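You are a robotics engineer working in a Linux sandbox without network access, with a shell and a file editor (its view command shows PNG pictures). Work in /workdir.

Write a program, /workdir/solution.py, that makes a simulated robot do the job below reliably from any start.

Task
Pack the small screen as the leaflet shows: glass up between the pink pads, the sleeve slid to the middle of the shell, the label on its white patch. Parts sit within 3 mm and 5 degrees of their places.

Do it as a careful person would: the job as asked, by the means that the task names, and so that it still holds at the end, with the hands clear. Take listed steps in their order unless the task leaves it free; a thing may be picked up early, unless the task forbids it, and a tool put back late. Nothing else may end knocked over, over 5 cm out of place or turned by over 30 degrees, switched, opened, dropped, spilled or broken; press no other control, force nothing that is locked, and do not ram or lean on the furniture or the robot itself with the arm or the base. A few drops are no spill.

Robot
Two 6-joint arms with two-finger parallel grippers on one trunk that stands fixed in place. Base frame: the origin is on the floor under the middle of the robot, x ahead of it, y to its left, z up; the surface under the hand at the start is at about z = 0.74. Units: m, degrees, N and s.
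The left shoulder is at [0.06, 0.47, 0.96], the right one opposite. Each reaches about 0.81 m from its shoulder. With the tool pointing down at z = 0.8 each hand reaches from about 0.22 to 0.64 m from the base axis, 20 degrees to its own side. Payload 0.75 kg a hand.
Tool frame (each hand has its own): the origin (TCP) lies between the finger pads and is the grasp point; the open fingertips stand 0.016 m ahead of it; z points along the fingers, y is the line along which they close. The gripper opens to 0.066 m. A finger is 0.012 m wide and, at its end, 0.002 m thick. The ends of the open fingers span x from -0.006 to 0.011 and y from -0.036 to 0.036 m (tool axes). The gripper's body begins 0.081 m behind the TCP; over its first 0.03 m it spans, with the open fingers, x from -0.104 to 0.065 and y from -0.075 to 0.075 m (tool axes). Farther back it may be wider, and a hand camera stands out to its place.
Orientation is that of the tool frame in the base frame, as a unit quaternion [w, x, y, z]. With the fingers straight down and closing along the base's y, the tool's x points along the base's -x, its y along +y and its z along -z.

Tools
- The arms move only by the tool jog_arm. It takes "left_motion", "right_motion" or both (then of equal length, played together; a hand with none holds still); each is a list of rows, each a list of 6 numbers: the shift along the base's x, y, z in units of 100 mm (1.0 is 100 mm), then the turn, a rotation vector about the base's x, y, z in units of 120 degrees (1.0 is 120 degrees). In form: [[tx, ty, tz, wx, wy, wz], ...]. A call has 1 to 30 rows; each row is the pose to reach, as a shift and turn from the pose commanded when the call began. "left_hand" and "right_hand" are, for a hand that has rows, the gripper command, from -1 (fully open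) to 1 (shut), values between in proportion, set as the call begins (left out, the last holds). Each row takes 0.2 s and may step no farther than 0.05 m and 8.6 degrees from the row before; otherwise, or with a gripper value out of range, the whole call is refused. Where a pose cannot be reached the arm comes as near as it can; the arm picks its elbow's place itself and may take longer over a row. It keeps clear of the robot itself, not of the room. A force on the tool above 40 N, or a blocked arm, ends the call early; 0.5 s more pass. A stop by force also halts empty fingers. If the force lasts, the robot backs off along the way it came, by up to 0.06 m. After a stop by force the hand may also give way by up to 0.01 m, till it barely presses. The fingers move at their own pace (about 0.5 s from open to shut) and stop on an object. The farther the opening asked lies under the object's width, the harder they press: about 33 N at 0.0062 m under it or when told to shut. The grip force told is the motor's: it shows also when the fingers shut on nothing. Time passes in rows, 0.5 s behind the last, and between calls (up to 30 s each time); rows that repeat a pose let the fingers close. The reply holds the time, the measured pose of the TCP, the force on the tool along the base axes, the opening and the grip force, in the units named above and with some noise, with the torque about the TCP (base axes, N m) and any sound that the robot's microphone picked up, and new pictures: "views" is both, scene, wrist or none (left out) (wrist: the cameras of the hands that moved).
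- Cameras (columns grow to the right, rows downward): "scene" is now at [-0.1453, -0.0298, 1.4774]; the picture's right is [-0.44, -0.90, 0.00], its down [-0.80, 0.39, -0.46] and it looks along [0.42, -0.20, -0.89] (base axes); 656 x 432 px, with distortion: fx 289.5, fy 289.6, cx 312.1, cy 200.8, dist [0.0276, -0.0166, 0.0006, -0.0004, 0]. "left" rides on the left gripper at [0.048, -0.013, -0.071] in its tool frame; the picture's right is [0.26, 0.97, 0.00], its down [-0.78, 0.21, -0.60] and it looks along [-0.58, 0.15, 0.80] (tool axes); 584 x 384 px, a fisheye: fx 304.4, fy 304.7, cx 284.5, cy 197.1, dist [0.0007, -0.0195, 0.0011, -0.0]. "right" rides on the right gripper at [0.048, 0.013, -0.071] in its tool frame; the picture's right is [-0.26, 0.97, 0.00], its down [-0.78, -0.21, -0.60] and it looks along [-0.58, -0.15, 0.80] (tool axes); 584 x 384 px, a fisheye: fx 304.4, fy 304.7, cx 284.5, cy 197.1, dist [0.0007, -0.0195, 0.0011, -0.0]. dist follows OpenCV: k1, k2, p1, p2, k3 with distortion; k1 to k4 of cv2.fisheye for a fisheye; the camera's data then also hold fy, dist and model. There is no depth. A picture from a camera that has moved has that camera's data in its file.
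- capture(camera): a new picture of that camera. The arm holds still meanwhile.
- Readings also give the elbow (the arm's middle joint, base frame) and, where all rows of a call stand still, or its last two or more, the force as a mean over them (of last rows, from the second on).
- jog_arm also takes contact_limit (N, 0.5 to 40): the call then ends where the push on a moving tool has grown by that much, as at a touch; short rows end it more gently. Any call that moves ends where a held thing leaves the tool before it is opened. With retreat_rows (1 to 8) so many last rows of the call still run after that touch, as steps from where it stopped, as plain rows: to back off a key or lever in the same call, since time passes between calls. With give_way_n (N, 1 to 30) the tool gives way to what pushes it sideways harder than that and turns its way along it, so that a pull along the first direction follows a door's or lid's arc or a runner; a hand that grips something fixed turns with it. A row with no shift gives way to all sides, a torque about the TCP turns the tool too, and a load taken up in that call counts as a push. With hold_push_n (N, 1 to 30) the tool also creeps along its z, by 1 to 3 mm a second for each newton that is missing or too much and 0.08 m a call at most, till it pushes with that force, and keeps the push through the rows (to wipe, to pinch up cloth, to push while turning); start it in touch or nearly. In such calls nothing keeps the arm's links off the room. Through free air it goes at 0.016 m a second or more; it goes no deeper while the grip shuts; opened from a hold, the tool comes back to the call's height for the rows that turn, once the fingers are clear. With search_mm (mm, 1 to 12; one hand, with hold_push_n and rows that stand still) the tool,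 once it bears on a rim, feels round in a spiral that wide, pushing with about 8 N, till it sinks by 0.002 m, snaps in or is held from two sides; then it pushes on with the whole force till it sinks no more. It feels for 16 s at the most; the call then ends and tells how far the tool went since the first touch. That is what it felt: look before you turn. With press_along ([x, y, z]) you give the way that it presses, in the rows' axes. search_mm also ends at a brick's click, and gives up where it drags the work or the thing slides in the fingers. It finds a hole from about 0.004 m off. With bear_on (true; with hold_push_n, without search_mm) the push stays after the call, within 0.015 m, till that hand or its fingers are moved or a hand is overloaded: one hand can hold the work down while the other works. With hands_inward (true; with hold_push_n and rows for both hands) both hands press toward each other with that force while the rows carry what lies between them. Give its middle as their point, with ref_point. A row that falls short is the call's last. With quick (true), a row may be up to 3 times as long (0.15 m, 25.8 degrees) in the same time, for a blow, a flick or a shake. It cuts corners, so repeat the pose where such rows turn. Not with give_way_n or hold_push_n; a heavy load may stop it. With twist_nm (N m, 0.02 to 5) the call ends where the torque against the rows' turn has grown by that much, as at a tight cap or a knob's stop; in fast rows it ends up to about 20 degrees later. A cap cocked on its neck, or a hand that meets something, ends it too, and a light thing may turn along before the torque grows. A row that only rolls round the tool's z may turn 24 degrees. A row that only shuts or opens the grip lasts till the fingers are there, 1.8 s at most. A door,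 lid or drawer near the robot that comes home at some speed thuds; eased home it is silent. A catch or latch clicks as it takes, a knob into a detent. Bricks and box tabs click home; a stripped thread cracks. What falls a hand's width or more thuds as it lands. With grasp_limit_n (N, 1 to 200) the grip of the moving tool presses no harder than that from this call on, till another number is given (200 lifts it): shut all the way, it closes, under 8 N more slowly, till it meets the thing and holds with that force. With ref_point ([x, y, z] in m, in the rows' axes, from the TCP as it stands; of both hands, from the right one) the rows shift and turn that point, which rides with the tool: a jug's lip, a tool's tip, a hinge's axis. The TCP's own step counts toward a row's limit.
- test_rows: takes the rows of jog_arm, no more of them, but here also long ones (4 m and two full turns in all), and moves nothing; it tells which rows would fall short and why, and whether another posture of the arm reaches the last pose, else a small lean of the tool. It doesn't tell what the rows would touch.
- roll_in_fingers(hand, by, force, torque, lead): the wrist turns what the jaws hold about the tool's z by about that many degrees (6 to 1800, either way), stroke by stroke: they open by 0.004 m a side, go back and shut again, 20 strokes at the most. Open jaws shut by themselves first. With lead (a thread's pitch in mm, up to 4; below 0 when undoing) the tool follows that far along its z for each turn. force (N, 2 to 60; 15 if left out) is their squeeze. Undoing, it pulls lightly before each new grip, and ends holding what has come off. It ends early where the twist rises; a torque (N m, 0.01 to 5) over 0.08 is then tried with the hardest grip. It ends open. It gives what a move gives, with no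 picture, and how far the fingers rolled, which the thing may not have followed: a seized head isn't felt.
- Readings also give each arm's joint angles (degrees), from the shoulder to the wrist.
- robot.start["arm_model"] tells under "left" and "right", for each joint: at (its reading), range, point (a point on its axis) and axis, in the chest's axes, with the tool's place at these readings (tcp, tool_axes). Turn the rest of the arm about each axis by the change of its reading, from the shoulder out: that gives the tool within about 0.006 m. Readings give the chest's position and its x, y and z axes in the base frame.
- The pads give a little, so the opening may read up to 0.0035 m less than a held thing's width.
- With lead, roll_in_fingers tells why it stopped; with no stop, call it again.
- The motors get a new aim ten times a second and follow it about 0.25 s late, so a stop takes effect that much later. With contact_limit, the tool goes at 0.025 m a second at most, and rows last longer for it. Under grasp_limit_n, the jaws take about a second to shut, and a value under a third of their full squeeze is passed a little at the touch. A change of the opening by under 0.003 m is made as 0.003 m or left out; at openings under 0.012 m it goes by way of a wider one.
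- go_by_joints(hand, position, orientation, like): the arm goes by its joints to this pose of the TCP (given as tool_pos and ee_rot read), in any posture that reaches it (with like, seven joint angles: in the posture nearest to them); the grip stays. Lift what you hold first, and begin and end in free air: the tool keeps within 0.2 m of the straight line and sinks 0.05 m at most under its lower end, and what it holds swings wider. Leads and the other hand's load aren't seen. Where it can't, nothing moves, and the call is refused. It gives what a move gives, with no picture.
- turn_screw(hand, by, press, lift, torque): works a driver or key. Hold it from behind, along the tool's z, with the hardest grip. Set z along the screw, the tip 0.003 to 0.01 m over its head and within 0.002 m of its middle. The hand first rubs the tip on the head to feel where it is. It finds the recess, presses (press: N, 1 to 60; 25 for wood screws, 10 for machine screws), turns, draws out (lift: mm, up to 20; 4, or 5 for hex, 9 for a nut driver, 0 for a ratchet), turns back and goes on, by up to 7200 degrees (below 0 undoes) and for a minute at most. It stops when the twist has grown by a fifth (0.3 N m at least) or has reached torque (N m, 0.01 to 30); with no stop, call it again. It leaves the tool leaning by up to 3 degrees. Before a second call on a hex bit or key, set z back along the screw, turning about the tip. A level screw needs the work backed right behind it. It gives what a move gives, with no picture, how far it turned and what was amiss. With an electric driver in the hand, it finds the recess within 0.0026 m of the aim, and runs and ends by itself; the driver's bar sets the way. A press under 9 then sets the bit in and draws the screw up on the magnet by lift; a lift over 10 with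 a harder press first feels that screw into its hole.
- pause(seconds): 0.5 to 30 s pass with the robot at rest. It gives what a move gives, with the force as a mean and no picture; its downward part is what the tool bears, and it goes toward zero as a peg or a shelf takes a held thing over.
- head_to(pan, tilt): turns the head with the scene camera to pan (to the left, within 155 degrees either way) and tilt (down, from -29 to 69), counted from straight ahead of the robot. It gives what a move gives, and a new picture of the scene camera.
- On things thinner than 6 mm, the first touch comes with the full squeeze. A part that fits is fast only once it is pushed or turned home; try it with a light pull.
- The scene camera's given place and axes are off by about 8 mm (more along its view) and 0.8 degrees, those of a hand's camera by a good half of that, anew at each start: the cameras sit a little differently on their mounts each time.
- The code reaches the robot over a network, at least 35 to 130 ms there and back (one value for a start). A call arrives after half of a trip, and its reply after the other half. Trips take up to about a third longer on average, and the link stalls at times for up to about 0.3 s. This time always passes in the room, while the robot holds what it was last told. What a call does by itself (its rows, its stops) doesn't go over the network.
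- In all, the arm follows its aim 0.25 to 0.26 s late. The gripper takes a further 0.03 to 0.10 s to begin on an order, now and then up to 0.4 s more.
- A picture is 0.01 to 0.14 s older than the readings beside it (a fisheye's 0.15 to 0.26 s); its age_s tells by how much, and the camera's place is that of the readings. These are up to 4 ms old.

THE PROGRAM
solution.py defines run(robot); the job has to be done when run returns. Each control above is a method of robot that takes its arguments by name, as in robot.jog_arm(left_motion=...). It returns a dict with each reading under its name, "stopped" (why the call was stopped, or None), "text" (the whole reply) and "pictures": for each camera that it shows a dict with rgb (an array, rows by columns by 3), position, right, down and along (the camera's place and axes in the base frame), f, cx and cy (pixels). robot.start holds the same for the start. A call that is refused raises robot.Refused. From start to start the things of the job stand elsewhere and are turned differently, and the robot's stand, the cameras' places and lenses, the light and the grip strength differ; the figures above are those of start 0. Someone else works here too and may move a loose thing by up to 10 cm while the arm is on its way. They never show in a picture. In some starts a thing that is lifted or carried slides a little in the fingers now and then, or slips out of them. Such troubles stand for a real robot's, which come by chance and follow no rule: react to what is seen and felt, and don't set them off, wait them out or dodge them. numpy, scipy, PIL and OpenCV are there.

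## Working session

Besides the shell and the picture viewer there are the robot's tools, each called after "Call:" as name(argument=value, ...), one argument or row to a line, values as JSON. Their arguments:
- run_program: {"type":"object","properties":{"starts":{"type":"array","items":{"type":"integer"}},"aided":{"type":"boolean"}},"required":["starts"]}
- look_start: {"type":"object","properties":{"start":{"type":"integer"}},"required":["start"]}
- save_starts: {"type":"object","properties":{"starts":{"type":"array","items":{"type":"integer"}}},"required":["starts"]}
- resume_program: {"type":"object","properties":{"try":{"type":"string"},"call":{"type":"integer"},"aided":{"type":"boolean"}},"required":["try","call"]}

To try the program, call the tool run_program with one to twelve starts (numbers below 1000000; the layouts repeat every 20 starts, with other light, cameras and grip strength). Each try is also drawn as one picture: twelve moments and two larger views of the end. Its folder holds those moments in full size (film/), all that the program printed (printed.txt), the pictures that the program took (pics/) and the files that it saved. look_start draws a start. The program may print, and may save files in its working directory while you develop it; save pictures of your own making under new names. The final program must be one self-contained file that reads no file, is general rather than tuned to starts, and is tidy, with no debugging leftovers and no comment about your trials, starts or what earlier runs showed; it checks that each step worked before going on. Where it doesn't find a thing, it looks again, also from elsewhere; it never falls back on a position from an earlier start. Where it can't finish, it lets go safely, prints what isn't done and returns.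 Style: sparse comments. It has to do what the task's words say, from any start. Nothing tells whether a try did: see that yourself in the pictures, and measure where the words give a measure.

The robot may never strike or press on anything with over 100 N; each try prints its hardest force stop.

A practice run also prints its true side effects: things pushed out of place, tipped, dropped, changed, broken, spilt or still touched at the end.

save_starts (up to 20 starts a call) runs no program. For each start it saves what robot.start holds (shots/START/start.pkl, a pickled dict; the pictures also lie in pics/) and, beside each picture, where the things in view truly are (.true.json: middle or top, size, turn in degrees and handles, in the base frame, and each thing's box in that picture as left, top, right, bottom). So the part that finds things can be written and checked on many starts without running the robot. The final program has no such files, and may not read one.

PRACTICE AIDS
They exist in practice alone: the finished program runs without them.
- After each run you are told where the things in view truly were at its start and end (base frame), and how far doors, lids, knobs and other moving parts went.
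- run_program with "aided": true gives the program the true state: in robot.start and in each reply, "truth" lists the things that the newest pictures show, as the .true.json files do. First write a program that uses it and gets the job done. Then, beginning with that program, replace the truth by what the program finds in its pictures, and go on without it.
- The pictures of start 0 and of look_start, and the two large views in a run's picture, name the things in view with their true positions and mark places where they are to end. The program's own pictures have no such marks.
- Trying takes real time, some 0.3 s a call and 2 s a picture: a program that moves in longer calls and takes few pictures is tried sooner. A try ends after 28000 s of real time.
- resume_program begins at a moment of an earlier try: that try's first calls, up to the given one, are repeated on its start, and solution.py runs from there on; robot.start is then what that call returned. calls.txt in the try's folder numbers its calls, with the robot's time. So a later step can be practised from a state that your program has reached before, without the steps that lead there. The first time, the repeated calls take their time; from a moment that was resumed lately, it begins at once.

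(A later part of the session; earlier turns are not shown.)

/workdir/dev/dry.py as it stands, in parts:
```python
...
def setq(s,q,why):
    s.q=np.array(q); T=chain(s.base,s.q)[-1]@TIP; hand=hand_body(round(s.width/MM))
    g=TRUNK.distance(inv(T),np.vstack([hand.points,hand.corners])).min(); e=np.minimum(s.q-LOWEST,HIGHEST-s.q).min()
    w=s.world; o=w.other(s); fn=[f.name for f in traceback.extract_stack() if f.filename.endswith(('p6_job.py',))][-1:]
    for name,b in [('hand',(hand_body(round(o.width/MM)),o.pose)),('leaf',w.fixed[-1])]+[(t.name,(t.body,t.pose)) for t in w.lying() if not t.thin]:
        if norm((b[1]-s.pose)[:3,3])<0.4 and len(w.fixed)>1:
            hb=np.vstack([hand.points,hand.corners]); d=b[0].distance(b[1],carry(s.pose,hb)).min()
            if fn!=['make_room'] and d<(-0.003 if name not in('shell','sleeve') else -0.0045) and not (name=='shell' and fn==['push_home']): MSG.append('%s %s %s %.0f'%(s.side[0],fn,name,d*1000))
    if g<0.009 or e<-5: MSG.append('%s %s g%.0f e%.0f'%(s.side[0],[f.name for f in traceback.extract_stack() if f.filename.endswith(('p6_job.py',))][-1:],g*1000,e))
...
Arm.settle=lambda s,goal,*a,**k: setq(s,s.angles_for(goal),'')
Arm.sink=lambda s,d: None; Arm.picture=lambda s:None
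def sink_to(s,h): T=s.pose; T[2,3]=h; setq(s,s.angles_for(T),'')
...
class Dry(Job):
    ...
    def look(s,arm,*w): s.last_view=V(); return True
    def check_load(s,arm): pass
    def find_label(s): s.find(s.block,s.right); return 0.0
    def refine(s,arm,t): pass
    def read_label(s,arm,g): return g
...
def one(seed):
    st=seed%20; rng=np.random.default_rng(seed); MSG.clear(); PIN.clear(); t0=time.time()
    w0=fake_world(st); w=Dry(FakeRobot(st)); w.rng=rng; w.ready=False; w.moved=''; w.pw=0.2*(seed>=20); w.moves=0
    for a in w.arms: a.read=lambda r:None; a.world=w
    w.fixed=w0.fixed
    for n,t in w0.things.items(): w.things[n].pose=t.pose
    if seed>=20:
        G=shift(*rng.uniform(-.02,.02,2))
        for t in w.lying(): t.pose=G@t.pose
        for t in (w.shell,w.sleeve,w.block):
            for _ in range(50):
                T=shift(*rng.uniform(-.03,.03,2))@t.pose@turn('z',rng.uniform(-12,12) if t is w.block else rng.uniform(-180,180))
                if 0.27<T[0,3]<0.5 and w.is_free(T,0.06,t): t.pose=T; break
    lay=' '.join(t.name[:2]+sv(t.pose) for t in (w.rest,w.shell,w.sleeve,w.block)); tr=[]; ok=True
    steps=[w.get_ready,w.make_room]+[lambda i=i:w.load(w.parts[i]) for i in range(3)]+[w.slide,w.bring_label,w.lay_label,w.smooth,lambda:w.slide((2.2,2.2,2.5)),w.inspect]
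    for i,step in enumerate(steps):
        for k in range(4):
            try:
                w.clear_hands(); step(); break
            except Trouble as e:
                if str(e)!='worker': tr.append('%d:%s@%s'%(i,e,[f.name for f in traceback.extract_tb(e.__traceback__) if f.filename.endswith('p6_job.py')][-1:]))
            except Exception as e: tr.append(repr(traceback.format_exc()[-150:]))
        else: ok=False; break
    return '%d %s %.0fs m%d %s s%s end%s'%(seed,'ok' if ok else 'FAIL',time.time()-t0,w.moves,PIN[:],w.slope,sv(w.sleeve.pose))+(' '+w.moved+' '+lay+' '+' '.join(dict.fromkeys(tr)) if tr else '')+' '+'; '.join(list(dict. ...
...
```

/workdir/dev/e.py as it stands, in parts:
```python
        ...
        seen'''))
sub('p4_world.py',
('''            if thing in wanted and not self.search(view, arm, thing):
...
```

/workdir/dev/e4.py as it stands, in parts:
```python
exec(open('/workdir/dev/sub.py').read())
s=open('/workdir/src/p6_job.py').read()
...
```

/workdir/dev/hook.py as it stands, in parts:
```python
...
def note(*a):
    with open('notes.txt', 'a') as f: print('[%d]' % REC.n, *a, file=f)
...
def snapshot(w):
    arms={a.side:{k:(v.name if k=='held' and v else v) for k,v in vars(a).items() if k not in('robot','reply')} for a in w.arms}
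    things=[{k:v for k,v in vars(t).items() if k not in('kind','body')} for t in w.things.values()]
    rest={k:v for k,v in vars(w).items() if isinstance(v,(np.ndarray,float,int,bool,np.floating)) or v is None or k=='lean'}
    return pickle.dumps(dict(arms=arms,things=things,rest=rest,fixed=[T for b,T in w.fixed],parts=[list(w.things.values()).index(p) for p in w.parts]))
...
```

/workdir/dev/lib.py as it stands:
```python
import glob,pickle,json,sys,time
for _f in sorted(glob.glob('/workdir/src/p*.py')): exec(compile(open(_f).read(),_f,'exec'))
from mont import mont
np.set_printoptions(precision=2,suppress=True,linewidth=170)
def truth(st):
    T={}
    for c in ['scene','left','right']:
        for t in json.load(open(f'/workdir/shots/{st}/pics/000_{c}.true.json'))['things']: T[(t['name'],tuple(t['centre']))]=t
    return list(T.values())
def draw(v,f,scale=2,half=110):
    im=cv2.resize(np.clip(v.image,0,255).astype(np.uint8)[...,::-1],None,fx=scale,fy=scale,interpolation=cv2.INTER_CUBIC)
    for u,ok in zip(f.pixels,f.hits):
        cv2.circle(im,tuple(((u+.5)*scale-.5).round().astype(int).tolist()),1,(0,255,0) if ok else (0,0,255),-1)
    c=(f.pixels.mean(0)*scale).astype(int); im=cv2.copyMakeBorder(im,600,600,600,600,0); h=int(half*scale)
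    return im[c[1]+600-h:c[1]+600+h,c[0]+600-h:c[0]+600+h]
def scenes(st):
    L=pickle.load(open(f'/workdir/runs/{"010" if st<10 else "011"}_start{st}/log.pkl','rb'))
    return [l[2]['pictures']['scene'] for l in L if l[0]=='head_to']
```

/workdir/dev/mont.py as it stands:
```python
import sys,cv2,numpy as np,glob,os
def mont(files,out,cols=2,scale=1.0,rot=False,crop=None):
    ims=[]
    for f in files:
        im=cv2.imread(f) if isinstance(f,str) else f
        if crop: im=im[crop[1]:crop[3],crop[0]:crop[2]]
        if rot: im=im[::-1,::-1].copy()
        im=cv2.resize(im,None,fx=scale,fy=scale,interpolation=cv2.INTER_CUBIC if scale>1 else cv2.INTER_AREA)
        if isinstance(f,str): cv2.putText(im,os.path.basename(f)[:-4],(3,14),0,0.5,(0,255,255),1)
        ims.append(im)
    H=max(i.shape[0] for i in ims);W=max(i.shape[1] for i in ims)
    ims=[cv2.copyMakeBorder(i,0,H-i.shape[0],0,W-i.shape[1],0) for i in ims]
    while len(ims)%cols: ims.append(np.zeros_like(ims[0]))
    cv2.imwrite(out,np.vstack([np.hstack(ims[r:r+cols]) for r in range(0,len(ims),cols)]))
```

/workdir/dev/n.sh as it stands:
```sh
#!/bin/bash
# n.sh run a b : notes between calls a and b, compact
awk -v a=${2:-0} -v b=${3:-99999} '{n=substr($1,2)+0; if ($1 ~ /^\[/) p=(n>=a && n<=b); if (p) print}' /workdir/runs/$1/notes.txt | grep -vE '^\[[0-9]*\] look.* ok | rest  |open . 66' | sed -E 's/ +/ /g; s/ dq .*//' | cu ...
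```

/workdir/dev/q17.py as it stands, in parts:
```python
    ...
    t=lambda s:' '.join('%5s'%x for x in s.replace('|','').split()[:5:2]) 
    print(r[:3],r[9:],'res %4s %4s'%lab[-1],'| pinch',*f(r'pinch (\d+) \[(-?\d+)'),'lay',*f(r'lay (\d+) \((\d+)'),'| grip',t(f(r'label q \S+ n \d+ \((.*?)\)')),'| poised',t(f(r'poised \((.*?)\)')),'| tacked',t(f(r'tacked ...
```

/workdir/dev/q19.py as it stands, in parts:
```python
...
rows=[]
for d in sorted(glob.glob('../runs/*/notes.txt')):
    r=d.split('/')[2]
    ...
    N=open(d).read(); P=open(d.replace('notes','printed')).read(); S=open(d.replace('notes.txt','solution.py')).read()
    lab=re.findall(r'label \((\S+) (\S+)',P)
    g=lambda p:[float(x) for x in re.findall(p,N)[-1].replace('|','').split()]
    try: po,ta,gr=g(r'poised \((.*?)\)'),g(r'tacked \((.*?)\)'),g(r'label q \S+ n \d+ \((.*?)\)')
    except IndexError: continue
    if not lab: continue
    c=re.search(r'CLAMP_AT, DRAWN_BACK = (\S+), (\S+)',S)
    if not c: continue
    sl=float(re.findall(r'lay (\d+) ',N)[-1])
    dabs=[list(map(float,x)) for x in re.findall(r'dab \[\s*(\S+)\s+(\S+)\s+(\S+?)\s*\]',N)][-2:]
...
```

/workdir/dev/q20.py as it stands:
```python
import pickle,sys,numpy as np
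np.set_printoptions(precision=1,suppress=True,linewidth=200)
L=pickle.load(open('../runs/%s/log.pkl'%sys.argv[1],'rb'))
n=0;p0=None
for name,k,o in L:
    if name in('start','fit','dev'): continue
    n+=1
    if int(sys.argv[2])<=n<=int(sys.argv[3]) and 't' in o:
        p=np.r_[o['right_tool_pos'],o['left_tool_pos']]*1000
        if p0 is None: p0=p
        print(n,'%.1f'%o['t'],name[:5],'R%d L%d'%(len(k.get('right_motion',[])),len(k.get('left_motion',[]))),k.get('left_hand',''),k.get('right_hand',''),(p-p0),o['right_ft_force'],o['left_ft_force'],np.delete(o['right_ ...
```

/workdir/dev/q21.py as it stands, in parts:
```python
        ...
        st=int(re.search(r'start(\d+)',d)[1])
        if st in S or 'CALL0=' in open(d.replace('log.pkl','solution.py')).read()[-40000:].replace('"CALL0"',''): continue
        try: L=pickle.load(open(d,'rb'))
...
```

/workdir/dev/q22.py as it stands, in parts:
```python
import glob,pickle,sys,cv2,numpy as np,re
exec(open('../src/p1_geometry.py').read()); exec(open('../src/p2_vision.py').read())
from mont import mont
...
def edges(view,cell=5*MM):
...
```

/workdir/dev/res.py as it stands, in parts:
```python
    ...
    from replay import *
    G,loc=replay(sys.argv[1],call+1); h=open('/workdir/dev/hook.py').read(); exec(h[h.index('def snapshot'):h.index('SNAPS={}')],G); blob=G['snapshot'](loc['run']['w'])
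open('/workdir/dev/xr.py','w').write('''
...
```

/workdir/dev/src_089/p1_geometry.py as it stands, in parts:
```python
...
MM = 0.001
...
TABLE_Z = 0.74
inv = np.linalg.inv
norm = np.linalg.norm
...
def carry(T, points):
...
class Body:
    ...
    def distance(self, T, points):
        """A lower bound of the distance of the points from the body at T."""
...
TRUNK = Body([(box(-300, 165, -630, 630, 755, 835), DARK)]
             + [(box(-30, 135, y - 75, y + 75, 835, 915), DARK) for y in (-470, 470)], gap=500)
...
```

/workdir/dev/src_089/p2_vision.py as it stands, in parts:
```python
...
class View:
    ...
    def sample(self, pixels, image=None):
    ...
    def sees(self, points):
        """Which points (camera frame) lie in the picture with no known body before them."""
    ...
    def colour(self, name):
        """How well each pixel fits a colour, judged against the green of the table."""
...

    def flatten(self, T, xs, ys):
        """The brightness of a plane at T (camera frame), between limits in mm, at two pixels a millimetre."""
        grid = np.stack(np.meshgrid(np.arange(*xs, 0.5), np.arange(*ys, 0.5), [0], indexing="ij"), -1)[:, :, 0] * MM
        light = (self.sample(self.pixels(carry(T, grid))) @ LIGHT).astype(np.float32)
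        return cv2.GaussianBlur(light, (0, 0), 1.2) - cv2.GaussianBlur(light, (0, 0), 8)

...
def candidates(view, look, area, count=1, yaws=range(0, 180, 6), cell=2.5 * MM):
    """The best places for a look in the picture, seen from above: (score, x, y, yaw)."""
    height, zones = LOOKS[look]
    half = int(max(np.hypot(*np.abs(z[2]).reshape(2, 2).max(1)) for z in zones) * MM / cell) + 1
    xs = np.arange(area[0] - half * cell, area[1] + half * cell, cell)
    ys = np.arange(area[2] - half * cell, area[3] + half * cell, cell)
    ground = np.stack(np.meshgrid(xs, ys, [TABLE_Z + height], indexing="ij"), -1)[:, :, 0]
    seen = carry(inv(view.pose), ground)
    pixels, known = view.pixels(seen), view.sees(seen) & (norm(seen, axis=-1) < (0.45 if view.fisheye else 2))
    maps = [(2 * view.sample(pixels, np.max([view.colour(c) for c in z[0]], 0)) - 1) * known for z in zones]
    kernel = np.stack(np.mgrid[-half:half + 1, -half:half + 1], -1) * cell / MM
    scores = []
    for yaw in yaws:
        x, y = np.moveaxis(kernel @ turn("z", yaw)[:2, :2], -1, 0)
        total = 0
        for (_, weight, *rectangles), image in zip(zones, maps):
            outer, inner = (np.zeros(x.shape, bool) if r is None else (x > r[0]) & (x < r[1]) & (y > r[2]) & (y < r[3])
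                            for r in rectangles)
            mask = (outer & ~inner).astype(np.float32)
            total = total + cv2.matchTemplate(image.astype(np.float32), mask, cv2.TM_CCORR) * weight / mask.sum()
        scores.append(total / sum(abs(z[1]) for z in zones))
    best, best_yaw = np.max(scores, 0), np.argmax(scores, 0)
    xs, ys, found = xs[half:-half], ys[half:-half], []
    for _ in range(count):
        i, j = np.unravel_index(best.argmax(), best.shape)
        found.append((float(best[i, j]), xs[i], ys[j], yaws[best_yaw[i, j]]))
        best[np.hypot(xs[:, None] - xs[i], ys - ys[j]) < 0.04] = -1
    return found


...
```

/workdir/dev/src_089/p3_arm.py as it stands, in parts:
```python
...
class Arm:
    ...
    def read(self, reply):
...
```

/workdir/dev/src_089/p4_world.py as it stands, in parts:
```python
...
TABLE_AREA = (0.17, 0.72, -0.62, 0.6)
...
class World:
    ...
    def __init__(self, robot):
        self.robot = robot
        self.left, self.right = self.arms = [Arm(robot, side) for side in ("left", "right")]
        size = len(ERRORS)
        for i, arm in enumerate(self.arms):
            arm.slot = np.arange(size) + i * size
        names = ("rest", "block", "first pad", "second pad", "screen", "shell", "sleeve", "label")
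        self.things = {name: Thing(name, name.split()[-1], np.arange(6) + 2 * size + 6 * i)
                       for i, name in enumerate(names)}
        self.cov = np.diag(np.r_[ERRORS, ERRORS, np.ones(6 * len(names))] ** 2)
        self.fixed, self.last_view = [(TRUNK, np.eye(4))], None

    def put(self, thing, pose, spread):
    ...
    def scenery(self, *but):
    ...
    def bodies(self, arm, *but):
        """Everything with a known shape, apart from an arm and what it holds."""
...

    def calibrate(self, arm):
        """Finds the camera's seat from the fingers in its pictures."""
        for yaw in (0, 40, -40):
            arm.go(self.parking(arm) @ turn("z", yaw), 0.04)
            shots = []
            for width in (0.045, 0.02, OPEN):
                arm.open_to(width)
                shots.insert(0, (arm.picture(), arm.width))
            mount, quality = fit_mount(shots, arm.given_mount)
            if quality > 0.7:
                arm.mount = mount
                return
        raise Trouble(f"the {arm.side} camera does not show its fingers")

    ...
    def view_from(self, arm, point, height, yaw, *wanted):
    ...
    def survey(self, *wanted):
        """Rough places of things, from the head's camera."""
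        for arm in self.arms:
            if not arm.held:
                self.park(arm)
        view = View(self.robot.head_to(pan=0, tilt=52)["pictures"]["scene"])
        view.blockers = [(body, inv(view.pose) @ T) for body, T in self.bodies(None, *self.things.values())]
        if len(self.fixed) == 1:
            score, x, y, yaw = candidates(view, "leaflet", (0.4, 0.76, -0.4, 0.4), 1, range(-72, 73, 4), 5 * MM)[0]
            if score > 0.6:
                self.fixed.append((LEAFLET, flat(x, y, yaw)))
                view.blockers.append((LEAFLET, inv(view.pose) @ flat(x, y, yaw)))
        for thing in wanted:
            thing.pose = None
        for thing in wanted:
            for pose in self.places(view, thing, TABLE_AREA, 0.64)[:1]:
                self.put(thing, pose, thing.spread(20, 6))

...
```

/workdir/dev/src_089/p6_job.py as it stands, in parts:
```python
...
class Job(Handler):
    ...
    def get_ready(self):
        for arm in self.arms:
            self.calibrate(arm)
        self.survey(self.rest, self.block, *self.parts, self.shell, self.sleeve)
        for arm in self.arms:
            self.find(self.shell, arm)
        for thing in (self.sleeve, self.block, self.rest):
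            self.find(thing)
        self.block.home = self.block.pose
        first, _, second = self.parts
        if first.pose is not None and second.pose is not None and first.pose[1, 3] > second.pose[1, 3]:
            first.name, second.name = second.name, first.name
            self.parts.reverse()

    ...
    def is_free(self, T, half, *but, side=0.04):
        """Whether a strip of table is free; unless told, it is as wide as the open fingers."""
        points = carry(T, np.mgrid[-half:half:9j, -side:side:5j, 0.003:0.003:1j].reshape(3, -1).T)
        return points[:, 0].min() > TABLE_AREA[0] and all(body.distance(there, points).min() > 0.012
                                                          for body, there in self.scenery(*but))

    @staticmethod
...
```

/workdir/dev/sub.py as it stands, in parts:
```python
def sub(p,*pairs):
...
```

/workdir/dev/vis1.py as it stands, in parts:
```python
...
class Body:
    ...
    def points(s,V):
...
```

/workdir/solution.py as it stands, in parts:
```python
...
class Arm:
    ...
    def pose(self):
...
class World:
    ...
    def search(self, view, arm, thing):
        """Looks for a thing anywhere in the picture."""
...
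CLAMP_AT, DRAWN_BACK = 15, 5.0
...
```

View /workdir/v/a.png

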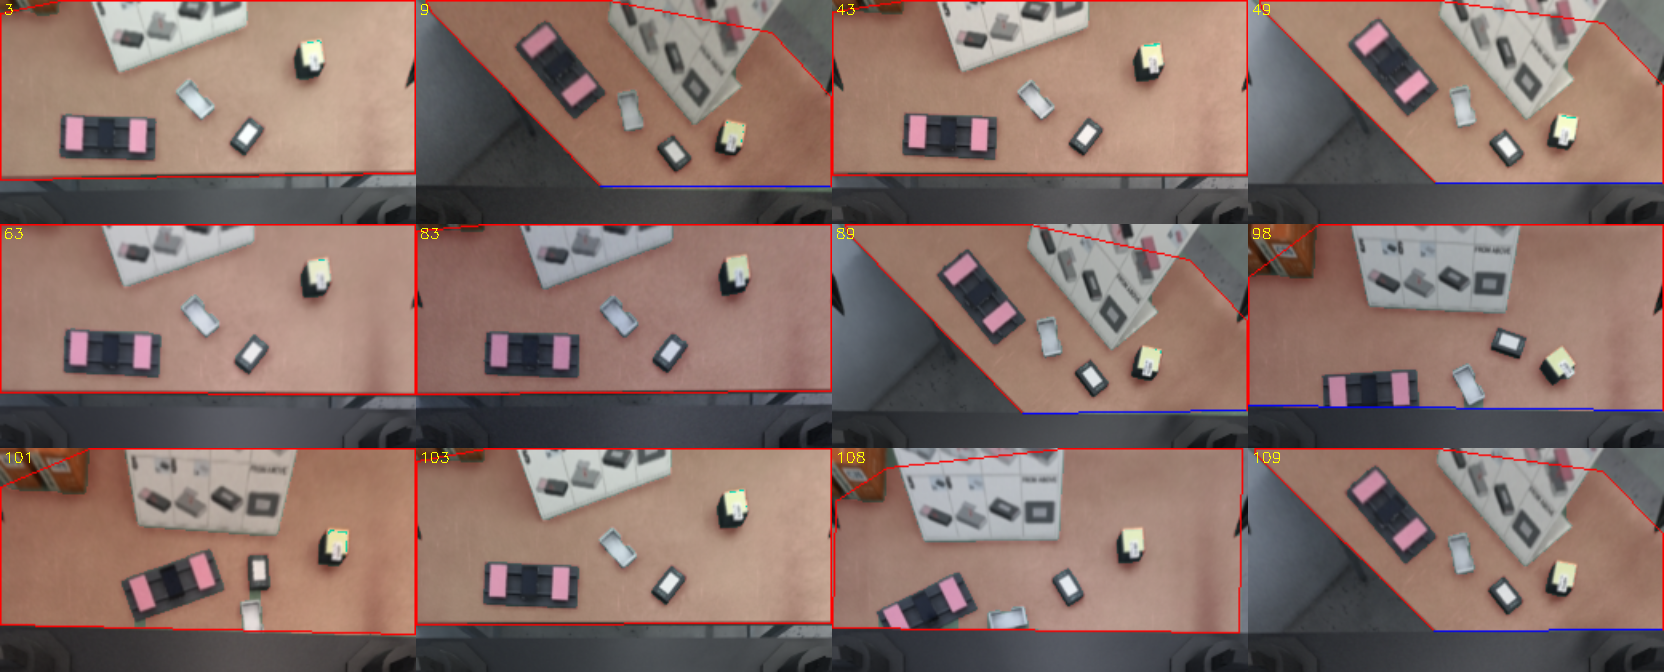

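```bash
cd /workdir; python - <<'E'
exec(open('/workdir/dev/sub.py').read())
sub('p2_vision.py',('''    def flatten(self, T, xs, ys):
''','''    def from_above(self, xs, ys, height):
        """The pixels of a level grid so high over the table, and which of them show it."""
        seen = carry(inv(self.pose), np.stack(np.meshgrid(xs, ys, [TABLE_Z + height], indexing="ij"), -1)[:, :, 0])
        return self.pixels(seen), self.sees(seen) & (norm(seen, axis=-1) < (0.45 if self.fisheye else 2))

    def flatten(self, T, xs, ys):
'''),('''    ground = np.stack(np.meshgrid(xs, ys, [TABLE_Z + height], indexing="ij"), -1)[:, :, 0]
    seen = carry(inv(view.pose), ground)
    pixels, known = view.pixels(seen), view.sees(seen) & (norm(seen, axis=-1) < (0.45 if view.fisheye else 2))
''','''    pixels, known = view.from_above(xs, ys, height)
'''))
sub('p4_world.py',('''        self.fixed, self.last_view = [(TRUNK, np.eye(4))], None
''','''        self.fixed, self.tabletop, self.last_view = [(TRUNK, np.eye(4))], None, None
'''),('''    def calibrate(self, arm):
''','''    def chart(self, view):
        """Widens the table's known outline by the green that a picture shows."""
        xs, ys = np.arange(0.1, 0.8, 5 * MM), np.arange(-0.65, 0.65, 5 * MM)
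        pixels, known = view.from_above(xs, ys, 0)
        green = np.uint8(known & (view.sample(pixels, view.colour("table")) > 0.7))
        rows, columns = cv2.morphologyEx(green, cv2.MORPH_OPEN, np.ones((7, 7), np.uint8)).nonzero()
        before = [self.tabletop.points] if self.tabletop else []
        self.tabletop = ConvexHull(np.vstack([*before, np.c_[xs[rows], ys[columns]]]))

    def calibrate(self, arm):
'''),('''        view.blockers = [(body, inv(view.pose) @ T) for body, T in self.bodies(None, *self.things.values())]
''','''        view.blockers = [(body, inv(view.pose) @ T) for body, T in self.bodies(None, *self.things.values())]
        if not self.tabletop:
            self.chart(view)
'''))
sub('p6_job.py',('''        self.block.home = self.block.pose
''','''        # The trunk hides the table's near edge from the head.
        self.view_from(self.left, np.array([0.25, -0.05, TABLE_Z]), 0.16, -90)
        self.chart(self.last_view)
        note('table', self.tabletop.points[self.tabletop.vertices].round(3).tolist())
        self.block.home = self.block.pose
'''),('''        return points[:, 0].min() > TABLE_AREA[0] and all(body.distance(there, points).min() > 0.012
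                                                          for body, there in self.scenery(*but))
''','''        edges = self.tabletop.equations
        return (points[:, 0].min() > TABLE_AREA[0] and (points[:, :2] @ edges[:, :2].T + edges[:, 2]).max() < 0
                and all(body.distance(there, points).min() > 0.012 for body, there in self.scenery(*but)))
'''))
s=open('dev/dry.py').read()
s=s.replace("    def check_load(s,arm): pass\n","    def check_load(s,arm): pass\n    def chart(s,v): pass\n")
s=s.replace("    w.fixed=w0.fixed\n","""    w.fixed=w0.fixed
    e=rng.uniform(-.012,.012) if seed>=20 else 0; x0=0.26+e if st==3 else 0.15
    w.tabletop=ConvexHull([(.15,-.015-e),(.8,.635-e),(.8,-.65),(.15,-.65)] if st==9 else [(x0,.65),(.8,.65),(.8,-.65),(x0,-.65)])
""")
open('dev/dry.py','w').write(s)
h=open('dev/hook.py').read()
h=h.replace("or k=='lean'}","or k in('lean','tabletop')}")
open('dev/hook.py','w').write(h)
E
cd dev; OMP_NUM_THREADS=1 timeout 560 python dry.py s 3 9 23 29 43 49 63 69 83 89 103 109
```

```text
3 FAIL 4s m3 [(35, [20, 90], 0.0)] s40 end(401 -87 -59)  re(380 287 -3) sh(489 19 -139) sl(377 -137 142) bl(594 -326 8) 'ide + "_motion": np.round(rows, 6).tolist()}, **options)\n            ^^^^^^^^^^^^^^^^^^\nAttributeError: \'FakeRobot\' object has no attribute \'jog_arm\'\n' 
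9 FAIL 6s m2 [(35, [20, 90], 0.0)] s40 end(337 -100 -71)  re(581 192 -50) sh(453 -25 -167) sl(325 -160 -142) bl(365 -327 -11) 'ide + "_motion": np.round(rows, 6).tolist()}, **options)\n            ^^^^^^^^^^^^^^^^^^\nAttributeError: \'FakeRobot\' object has no attribute \'jog_arm\'\n' 
23 FAIL 4s m3 [(35, [20, 90], 0.0)] s40 end(402 -91 -58) shell(543 22 -12) re(386 272 -3) sh(471 13 -12) sl(365 -169 -140) bl(600 -341 8) 'ide + "_motion": np.round(rows, 6).tolist()}, **options)\n            ^^^^^^^^^^^^^^^^^^\nAttributeError: \'FakeRobot\' object has no attribute \'jog_arm\'\n' 
29 FAIL 6s m2 ['pushed', (35, [0, 90], 0.0)] s40 end(336 -97 -73)  re(581 193 -50) sh(439 -46 20) sl(319 -166 46) bl(350 -309 -8) 'ide + "_motion": np.round(rows, 6).tolist()}, **options)\n            ^^^^^^^^^^^^^^^^^^\nAttributeError: \'FakeRobot\' object has no attribute \'jog_arm\'\n' 
43 FAIL 5s m4 [(35, [20, 90], 0.0)] s40 end(405 -87 -57) sleeve(375 -126 113) re(362 268 -3) sh(491 5 122) sl(374 -170 113) bl(576 -345 8) 'ide + "_motion": np.round(rows, 6).tolist()}, **options)\n            ^^^^^^^^^^^^^^^^^^\nAttributeError: \'FakeRobot\' object has no attribute \'jog_arm\'\n' 
49 FAIL 6s m3 [(35, [0, 90], 0.0)] s45 end(335 -100 -73)  re(585 188 -50) sh(433 -6 -122) sl(321 -151 14) bl(373 -360 -20) 'ide + "_motion": np.round(rows, 6).tolist()}, **options)\n            ^^^^^^^^^^^^^^^^^^\nAttributeError: \'FakeRobot\' object has no attribute \'jog_arm\'\n' 
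63 FAIL 4s m2 [(35, [20, 90], 0.0)] s40 end(399 -91 -60)  re(400 275 -3) sh(490 -1 162) sl(386 -149 -10) bl(614 -338 8) 'ide + "_motion": np.round(rows, 6).tolist()}, **options)\n            ^^^^^^^^^^^^^^^^^^\nAttributeError: \'FakeRobot\' object has no attribute \'jog_arm\'\n' 
69 FAIL 6s m2 [(35, [0, 90], 0.0)] s45 end(336 -102 -71)  re(582 207 -50) sh(468 -12 -53) sl(329 -149 41) bl(380 -338 -23) 'ide + "_motion": np.round(rows, 6).tolist()}, **options)\n            ^^^^^^^^^^^^^^^^^^\nAttributeError: \'FakeRobot\' object has no attribute \'jog_arm\'\n' 
83 FAIL 4s m4 [(35, [20, 90], 0.0)] s40 end(403 -89 -57) shell(496 -6 130) re(362 292 -3) sh(459 15 130) sl(382 -137 96) bl(576 -321 8) 'ide + "_motion": np.round(rows, 6).tolist()}, **options)\n            ^^^^^^^^^^^^^^^^^^\nAttributeError: \'FakeRobot\' object has no attribute \'jog_arm\'\n' 
89 FAIL 6s m4 ['pushed', (35, [0, -90], 0.0)] s40 end(336 -96 -71) sleeve(410 -127 -73) re(592 201 -50) sh(435 -13 -23) sl(352 -141 145) bl(356 -318 -0) 'ide + "_motion": np.round(rows, 6).tolist()}, **options)\n            ^^^^^^^^^^^^^^^^^^\nAttributeError: \'FakeRobot\' object has no attribute \'jog_arm\'\n' 
103 FAIL 4s m3 [(35, [20, 90], 0.0)] s40 end(399 -90 -58)  re(369 274 -3) sh(500 28 78) sl(353 -140 -146) bl(583 -339 8) 'ide + "_motion": np.round(rows, 6).tolist()}, **options)\n            ^^^^^^^^^^^^^^^^^^\nAttributeError: \'FakeRobot\' object has no attribute \'jog_arm\'\n' 
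109 FAIL 6s m4 [(35, [0, 90], 0.0)] s40 end(335 -97 -73) sleeve(254 -152 -127) re(595 202 -50) sh(457 -9 83) sl(318 -150 -127) bl(389 -335 -5) 'ide + "_motion": np.round(rows, 6).tolist()}, **options)\n            ^^^^^^^^^^^^^^^^^^\nAttributeError: \'FakeRobot\' object has no attribute \'jog_arm\'\n' 
```

```bash
cd /workdir/dev; n=$(grep -m1 tacked ../runs/089_start107/notes.txt | sed -E 's/^\[([0-9]+)\].*/\1/'); ./n.sh 089_start107 $((n-40)) $((n+12)) | grep -v "^\[[0-9]*\] [lr] \(block\|shell\)"; python q20.py 089_start107 $((n-10)) $((n+4))
```

```text
[482] r sleeve q 1.00 n 74 d 145 chi 1.1 inn (-0.4 0.1 -0.3 | 0.6 0.4 -0.0) (336.3 -61.1 739.9 | 0.0 -0.0 -70.7)
[482] sight right q 0.99 n 75 (-0.2 0.0 -0.2 | 0.1 0.2 0.0)
[484] l sleeve q 0.83 n 109 d 174 chi 0.2 inn (0.1 -0.2 -0.0 | 0.2 -0.2 0.1) (336.3 -61.1 739.9 | 0.0 -0.0 -70.7)
[484] sight left q 0.70 n 113 (-2.6 0.0 -0.0 | 0.0 0.0 -0.0)
[484] read 0.89 (-0.5 -0.0 -0.0 | 0.0 0.0 0.0)
[485] open l 13.0 -> 12.6 f 0.0 moved [ 0.33 -0.01 0.21]
[489] settle r 3 off (-0.2 -0.1 0.1 | 0.2 0.1 -0.2)
[490] poised (0.3 -1.6 -0.6 | -0.6 0.1 -0.3)
[511] settle l 20 off (-1.5 -0.1 0.1 | 0.8 1.1 -0.3)
[516] settle r 5 off (-0.2 -0.9 0.3 | 0.3 -0.1 -0.4)
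[517] poised (0.2 -0.0 -0.9 | -0.5 0.2 -0.1)
[521] sink l 4 off 2.5 moved (0.0 1.4 1.4 | -0.2 0.8 0.3)
[522] dab [-1.39 0.79 1.24] [-3.8, 4.5, 10.1]
[522] tacked (-0.8 -0.6 -4.1 | -0.7 0.6 -0.1)
[523] open r 13.0 -> 13.0 f 0.0 moved [-0.2 0.64 0.86]
[523] sink l 0 off -2.3 moved (0.0 -0.0 0.0 | 0.0 0.0 -0.0)
[524] dab [-1.92 0.72 0.89] [-4.1, 6.4, 12.5]
[529] l sleeve q 0.92 n 165 d 173 chi 2.3 inn (3.8 -1.3 0.3 | 0.3 -0.2 -0.3) (336.2 -65.1 739.9 | 0.0 -0.0 -71.0)
[529] sight left q 0.92 n 165 (-0.0 0.0 0.1 | 0.1 -0.1 0.0)
[529] read 0.89 (3.5 -2.3 0.0 | -0.0 -0.0 1.0)
512 850.6 jog_a R2 L0   [0. 0. 0. 0. 0. 0.] [2.6, 1.5, -1.4] [2.1, -2.4, -2.7] [ 37.   48.7  81.2  49.3  72.6 -16. ]
513 851.6 jog_a R2 L0   [-0.8 -0.4 -0.7 -0.2  0.   0. ] [3.1, 1.8, -2.2] [2.1, -3.3, -1.6] [ 37.   48.7  81.5  49.5  72.5 -16.1]
514 852.6 jog_a R2 L0   [-1.  -0.5 -0.6 -0.3  0.   0.1] [0.4, 0.0, -1.4] [1.6, -2.3, -1.5] [ 37.   48.7  81.5  49.3  72.6 -16.1]
515 853.6 jog_a R2 L0   [-0.9 -0.1 -0.8 -0.4  0.   0.2] [0.7, -1.1, -2.0] [1.5, -2.3, -1.2] [ 37.1  48.6  81.4  49.3  72.4 -16.1]
516 854.6 jog_a R2 L0   [-1.   0.  -0.7 -0.4  0.2  0.2] [-0.3, -0.5, -2.2] [1.5, -2.6, -1.6] [ 37.1  48.6  81.4  49.2  72.4 -16.1]
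517 855.6 jog_a R2 L0   [-1.  -0.1 -0.6 -0.4  0.2  0.3] [-0.2, -0.9, 0.2] [1.7, -2.0, -1.5] [ 37.1  48.6  81.4  49.1  72.4 -16.1]
518 856.8 jog_a R0 L3   [-1.  -0.2 -0.7 -1.  -0.5  0.4] [-0.3, -0.6, -0.8] [0.6, -0.5, 1.9] [ 37.1  48.6  81.4  49.1  72.4 -16.1]
519 858.0 jog_a R0 L3   [-1.  -0.2 -0.7 -0.8 -0.4  0.1] [0.6, -0.3, -0.8] [1.1, -0.6, 3.4] [ 37.1  48.6  81.4  49.1  72.4 -16.1]
520 859.2 jog_a R0 L3   [-0.8 -0.9 -1.1 -0.4 -0.8 -0.4] [0.2, -0.6, -2.2] [-0.3, 0.1, 3.4] [ 37.1  48.6  81.4  48.9  72.4 -16.1]
521 860.4 jog_a R0 L3   [-0.8 -1.1 -1.7 -0.5 -0.8 -1.4] [0.5, -0.4, -1.7] [-0.9, 2.1, 5.2] [ 37.1  48.6  81.4  48.8  72.4 -16.1]
522 862.6 jog_a R0 L8   [ 0.5 -2.6 -2.1 -0.4 -0.3 -6.2] [0.8, -1.9, -1.9] [-3.8, 4.5, 10.1] [ 36.9  48.6  81.4  48.6  72.4 -16.1]
523 863.8 jog_a R3 L0  0.6060606060606061 [ 0.3 -2.  -1.3 -0.3 -0.3 -6.4] [0.1, -0.4, -0.2] [-2.5, 4.1, 10.0] [ 36.9  48.6  81.4  48.9  72.5 -16.1]
524 865.3 jog_a R0 L4   [ 0.3 -2.  -1.3 -0.1 -0.7 -6.6] [-0.5, -0.8, 0.1] [-4.1, 6.4, 12.5] [ 36.9  48.6  81.4  48.9  72.5 -16.1]
525 869.9 jog_a R20 L0   [  8.2 -34.7   4.4   0.2  -1.2  -6.5] [3.8, 2.9, -2.2] [-3.7, 6.0, 12.6] [ 33.2  46.5  84.7  47.1  74.4 -18.7]
526 872.5 jog_a R0 L10   [  8.3 -34.9   4.7 -11.2  24.9  37.7] [3.3, 2.0, -1.5] [2.2, -2.7, -3.0] [ 33.2  46.4  84.8  47.1  74.4 -18.7]
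```

```bash
cd /workdir/dev; sed -i 's/^Arm.sink=lambda s,d: None; /Arm.play=lambda s,c,**k: None; Arm.relaxed=lambda s:0; Arm.sink=lambda s,d: None; /' dry.py; cat > q23.py <<'E'
import glob,re,sys,numpy as np
rows=[]
for d in sorted(glob.glob('../runs/*/notes.txt')):
    r=d.split('/')[2]
    if r<sys.argv[1]: continue
    N=open(d).read(); P=open(d.replace('notes','printed')).read(); S=open(d.replace('notes.txt','solution.py')).read()
    lab=re.findall(r'label \((\S+) (\S+)',P); c=re.search(r'CLAMP_AT, DRAWN_BACK = (\S+), (\S+)',S)
    if not lab or not c or 'tacked' not in N: continue
    pre,post=N.rsplit('tacked',1)
    f=lambda s:[float(x) for x in s.replace('|','').split()]
    m=re.search(r'l sleeve .*inn \((.*?)\) \((.*?)\)',post); inn,pose=f(m[1]),f(m[2])
    sg=-1 if np.cos(np.radians(pose[5]))*0.3-np.sin(np.radians(pose[5]))>0 else 1
    po=f(re.findall(r'poised \((.*?)\)',pre)[-1]); ta=f(re.match(r' \((.*?)\)',post)[1])
    sl=re.findall(r'lay (\d+) ',N)[-1]; st=re.findall(r'settle l (\d+)',pre)[-1]; sk=re.findall(r'sink l (\d+) off (\S+)',pre)[-1]
    q=re.findall(r'sight left q (\S+)',pre)[-1]
    print(r[:3],r[9:],'c',c[1],c[2],'sl',sl,'res %4s %4s'%lab[-1],'pack %5.1f %5.1f'%(sg*inn[0],sg*inn[1]),'sum %5.1f %5.1f'%(float(lab[-1][0])+sg*inn[0]-float(c[2])+5,float(lab[-1][1])+sg*inn[1]),'po',po[:3],'ta',ta[:3],'settle',st,'sink',*sk,'q',q)
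E
python q23.py 070
```

```text
073 61 c 15 4.8 sl 55 res -3.5  0.5 pack  -0.3  -0.1 sum  -3.6   0.4 po [-0.4, 0.6, -0.1] ta [0.0, 0.6, 0.3] settle 2 sink 3 0.0 q 0.94
073 62 c 15 4.8 sl 40 res -0.5 -0.0 pack  -1.0  -0.3 sum  -1.3  -0.3 po [-0.4, 0.4, 0.2] ta [-0.4, 0.1, -0.8] settle 2 sink 2 -1.1 q 0.94
073 63 c 15 4.8 sl 40 res  0.0  1.0 pack  -3.2   0.1 sum  -3.0   1.1 po [-0.1, 0.5, -0.2] ta [-0.4, 1.0, -2.3] settle 2 sink 3 0.5 q 0.96
073 65 c 15 4.8 sl 40 res  0.0  0.0 pack  -1.9   0.0 sum  -1.7   0.0 po [-0.7, 0.2, -0.1] ta [-0.7, 0.5, -1.7] settle 2 sink 1 -0.4 q 0.94
073 67 c 15 4.8 sl 45 res  0.0 -0.0 pack  -2.0   0.6 sum  -1.8   0.6 po [0.2, -0.1, -0.7] ta [0.6, 1.3, -0.0] settle 3 sink 2 -0.4 q 0.96
073 68 c 15 4.8 sl 40 res -1.5  0.5 pack  -0.6  -0.3 sum  -1.9   0.2 po [-0.8, 0.6, 0.3] ta [-0.9, 0.5, -1.0] settle 2 sink 3 -0.7 q 0.97
073 71 c 15 4.8 sl 40 res -2.5  0.3 pack  -0.5   0.1 sum  -2.8   0.4 po [-1.0, 0.4, 1.1] ta [-1.0, 0.1, 1.0] settle 4 sink 2 -0.2 q 0.95
076 79 c 16 5.8 sl 40 res -1.5 -1.7 pack  -1.3   2.0 sum  -3.6   0.3 po [-0.2, -1.0, 0.9] ta [-0.3, 0.4, 1.0] settle 11 sink 2 -0.2 q 0.97
077 80 c 16 5.8 sl 40 res  1.5  0.5 pack  -4.1   0.7 sum  -3.4   1.2 po [-0.1, 0.2, -1.4] ta [-0.0, 0.9, -3.4] settle 2 sink 4 1.1 q 0.95
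077 81 c 16 5.8 sl 40 res  0.5  0.5 pack  -2.4  -0.4 sum  -2.7   0.1 po [-0.6, 0.4, 0.2] ta [-0.8, 0.3, 0.1] settle 6 sink 2 -0.3 q 0.91
077 82 c 16 5.8 sl 40 res  1.5  0.1 pack  -1.1   0.1 sum  -0.4   0.2 po [-0.7, 0.6, -1.7] ta [0.4, 1.0, -2.1] settle 5 sink 4 -0.3 q 0.91
077 83 c 16 5.8 sl 40 res  1.5 -0.5 pack  -0.8  -0.7 sum  -0.1  -1.2 po [-0.5, -1.1, -0.1] ta [-0.8, -1.1, -1.6] settle 1 sink 1 0.1 q 1.00
077 85 c 16 5.8 sl 40 res  1.5 -1.0 pack  -8.4  -1.1 sum  -7.7  -2.1 po [0.2, -0.7, -0.4] ta [-3.1, -2.1, -4.9] settle 6 sink 4 3.5 q 0.96
077 87 c 16 5.8 sl 40 res  1.5 -0.5 pack  -5.6  -1.5 sum  -4.9  -2.0 po [0.5, 0.4, -1.3] ta [-1.5, -1.7, -1.8] settle 16 sink 4 2.1 q 1.00
077 88 c 16 5.8 sl 40 res  1.5 -0.1 pack  -2.9  -0.1 sum  -2.2  -0.2 po [0.6, -0.2, -0.2] ta [-0.0, 0.3, -0.9] settle 3 sink 2 -1.5 q 0.97
077 89 c 16 5.8 sl 45 res  2.0  0.4 pack  -5.1   0.3 sum  -3.9   0.7 po [0.4, 0.5, -1.8] ta [-1.0, 0.9, -6.4] settle 7 sink 4 2.3 q 1.00
081 84 c 15 5.0 sl 40 res -1.0  0.8 pack  -2.1   0.7 sum  -3.1   1.5 po [-0.1, -0.3, 0.3] ta [0.7, 0.6, 0.5] settle 6 sink 2 -1.0 q 0.97
084 84 c 15 5.0 sl 40 res  2.0  0.4 pack  -4.4  -0.6 sum  -2.4  -0.2 po [0.6, 0.8, -1.3] ta [-0.3, 0.0, -3.0] settle 3 sink 4 0.7 q 0.97
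085 100 c 15 5.0 sl 40 res  1.0  1.0 pack  -0.9  -0.2 sum   0.1   0.8 po [0.6, 1.0, -1.8] ta [0.8, 1.3, -2.6] settle 2 sink 1 -0.2 q 0.94
085 101 c 15 5.0 sl 40 res  0.5 -0.4 pack  -1.1   0.2 sum  -0.6  -0.2 po [-0.4, -0.1, 0.3] ta [-0.3, -0.4, -0.2] settle 1 sink 3 -0.4 q 0.94
085 104 c 15 5.0 sl 40 res  2.0 -0.5 pack  -0.7  -0.3 sum   1.3  -0.8 po [0.7, -0.6, -0.9] ta [1.0, -0.7, -1.0] settle 8 sink 4 -1.0 q 1.00
085 106 c 15 5.0 sl 40 res -0.5  0.5 pack  -1.8   0.4 sum  -2.3   0.9 po [-0.0, 0.2, -1.0] ta [0.5, 0.9, -1.7] settle 6 sink 2 -1.1 q 0.90
085 108 c 15 5.0 sl 40 res -0.0 -0.5 pack  -4.7  -1.3 sum  -4.7  -1.8 po [-0.5, -0.8, 1.0] ta [-2.3, -2.0, -1.2] settle 2 sink 4 2.6 q 1.00
085 91 c 15 5.0 sl 40 res  0.5 -0.6 pack  -1.5   0.1 sum  -1.0  -0.5 po [-0.6, -0.0, -1.0] ta [-0.6, -0.4, -2.4] settle 1 sink 2 0.4 q 0.94
085 94 c 15 5.0 sl 45 res -1.5 -1.0 pack  -2.2  -0.5 sum  -3.7  -1.5 po [-0.4, -0.8, 0.5] ta [-0.9, -1.6, 1.2] settle 1 sink 1 -0.3 q 0.96
085 95 c 15 5.0 sl 40 res -0.5 -1.5 pack  -3.0  -0.9 sum  -3.5  -2.4 po [-0.0, -0.8, -0.7] ta [-1.6, -1.9, -3.3] settle 2 sink 3 -1.0 q 0.88
085 98 c 15 5.0 sl 40 res -0.5 -0.5 pack  -2.5  -0.3 sum  -3.0  -0.8 po [0.0, -0.3, -0.4] ta [-0.3, -0.8, -2.3] settle 1 sink 2 -0.5 q 0.96
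085 99 c 15 5.0 sl 40 res  1.5  1.0 pack  -1.3  -0.1 sum   0.2   0.9 po [-0.3, 0.2, -0.7] ta [-0.3, 1.5, -0.4] settle 10 sink 2 -0.2 q 0.90
086 120 c 15 5.0 sl 40 res  2.5 -1.0 pack  -1.1  -0.5 sum   1.4  -1.5 po [0.4, -0.7, -1.2] ta [0.9, -1.6, -4.0] settle 1 sink 2 -0.0 q 0.93
086 124 c 15 5.0 sl 40 res -1.0 -0.2 pack  -2.0  -0.2 sum  -3.0  -0.4 po [0.8, 0.9, -1.2] ta [0.0, 0.1, -0.5] settle 1 sink 2 -1.4 q 0.96
086 126 c 15 5.0 sl 40 res  1.0  0.0 pack  -4.9   0.9 sum  -3.9   0.9 po [-0.6, -0.5, -1.0] ta [-0.1, 0.3, -2.9] settle 5 sink 4 1.3 q 0.95
087 120 c 15 5.0 sl 40 res  0.5  1.1 pack  -0.8   0.3 sum  -0.3   1.4 po [-0.4, 0.4, 0.0] ta [0.4, 1.4, -0.7] settle 3 sink 4 0.4 q 0.94
089 102 c 15 5.0 sl 40 res -1.0 -2.0 pack  -1.5  -0.4 sum  -2.5  -2.4 po [-0.6, -1.4, 0.5] ta [-0.6, -1.7, 0.2] settle 1 sink 3 -1.1 q 0.94
089 103 c 15 5.0 sl 40 res  0.5 -0.5 pack  -6.9  -0.6 sum  -6.4  -1.1 po [0.2, -0.2, -0.2] ta [-2.6, -0.9, -4.2] settle 0 sink 4 2.8 q 1.00
089 105 c 15 5.0 sl 40 res  0.0 -1.2 pack  -2.6  -0.2 sum  -2.6  -1.4 po [-0.4, -0.9, -0.6] ta [-0.6, -1.2, -0.6] settle 6 sink 4 0.6 q 0.96
089 107 c 15 5.0 sl 45 res  3.5 -2.1 pack  -3.8   1.3 sum  -0.3  -0.8 po [0.2, -0.0, -0.9] ta [-0.8, -0.6, -4.1] settle 20 sink 4 2.5 q 0.70
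089 110 c 15 5.0 sl 40 res -0.0  1.0 pack  -5.2  -0.3 sum  -5.2   0.7 po [-0.2, 0.8, 0.0] ta [-1.7, 0.8, -2.3] settle 3 sink 4 2.2 q 1.00
089 112 c 15 5.0 sl 40 res  1.5  1.0 pack  -3.0  -0.8 sum  -1.5   0.2 po [0.6, 0.5, -0.3] ta [0.6, 0.5, -0.4] settle 3 sink 1 0.5 q 1.00
089 113 c 15 5.0 sl 40 res -0.0 -1.3 pack  -4.2  -0.0 sum  -4.2  -1.3 po [-0.4, -1.0, 0.3] ta [-1.2, -1.5, -0.5] settle 10 sink 4 1.0 q 1.00
089 116 c 15 5.0 sl 40 res  0.5  1.0 pack  -1.2   0.1 sum  -0.7   1.1 po [0.2, -0.1, -0.3] ta [0.6, 1.0, -1.3] settle 11 sink 4 1.4 q 1.00
089 117 c 15 5.0 sl 40 res -0.0 -0.3 pack  -2.0   0.0 sum  -2.0  -0.3 po [-0.5, -0.2, 0.3] ta [-0.7, -0.2, -0.0] settle 0 sink 2 -0.4 q 0.95
```

```bash
cd /workdir/dev; ./n.sh 089_start107 455 484 | grep -v "^\[[0-9]*\] [lr] \(block\|shell\)"; python show.py 089_start107 482 484 529 s=1.5 c=2
```

```text
[458] open r 0.0 -> 0.0 f 30.6 moved [ 0.61 -0.32 -0.12]
[467] r sleeve q 0.99 n 76 d 147 chi 1.1 inn (-0.5 0.2 -0.1 | 1.0 0.4 0.1) (336.2 -60.8 740.0 | 0.0 -0.0 -70.8)
[473] l sleeve q 0.98 n 118 d 234 chi 25.7 inn (-1.9 -0.8 0.1 | -0.3 0.1 0.1) (336.3 -61.1 739.9 | 0.0 -0.0 -70.7)
[473] label q 1.00 n 140 (2.0 -0.1 0.0 | -0.4 -0.4 0.4)
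[473] lay 45 (35, 180)
[482] r sleeve q 1.00 n 74 d 145 chi 1.1 inn (-0.4 0.1 -0.3 | 0.6 0.4 -0.0) (336.3 -61.1 739.9 | 0.0 -0.0 -70.7)
[482] sight right q 0.99 n 75 (-0.2 0.0 -0.2 | 0.1 0.2 0.0)
[484] l sleeve q 0.83 n 109 d 174 chi 0.2 inn (0.1 -0.2 -0.0 | 0.2 -0.2 0.1) (336.3 -61.1 739.9 | 0.0 -0.0 -70.7)
[484] sight left q 0.70 n 113 (-2.6 0.0 -0.0 | 0.0 0.0 -0.0)
[484] read 0.89 (-0.5 -0.0 -0.0 | 0.0 0.0 0.0)
[482, 484, 529]
```

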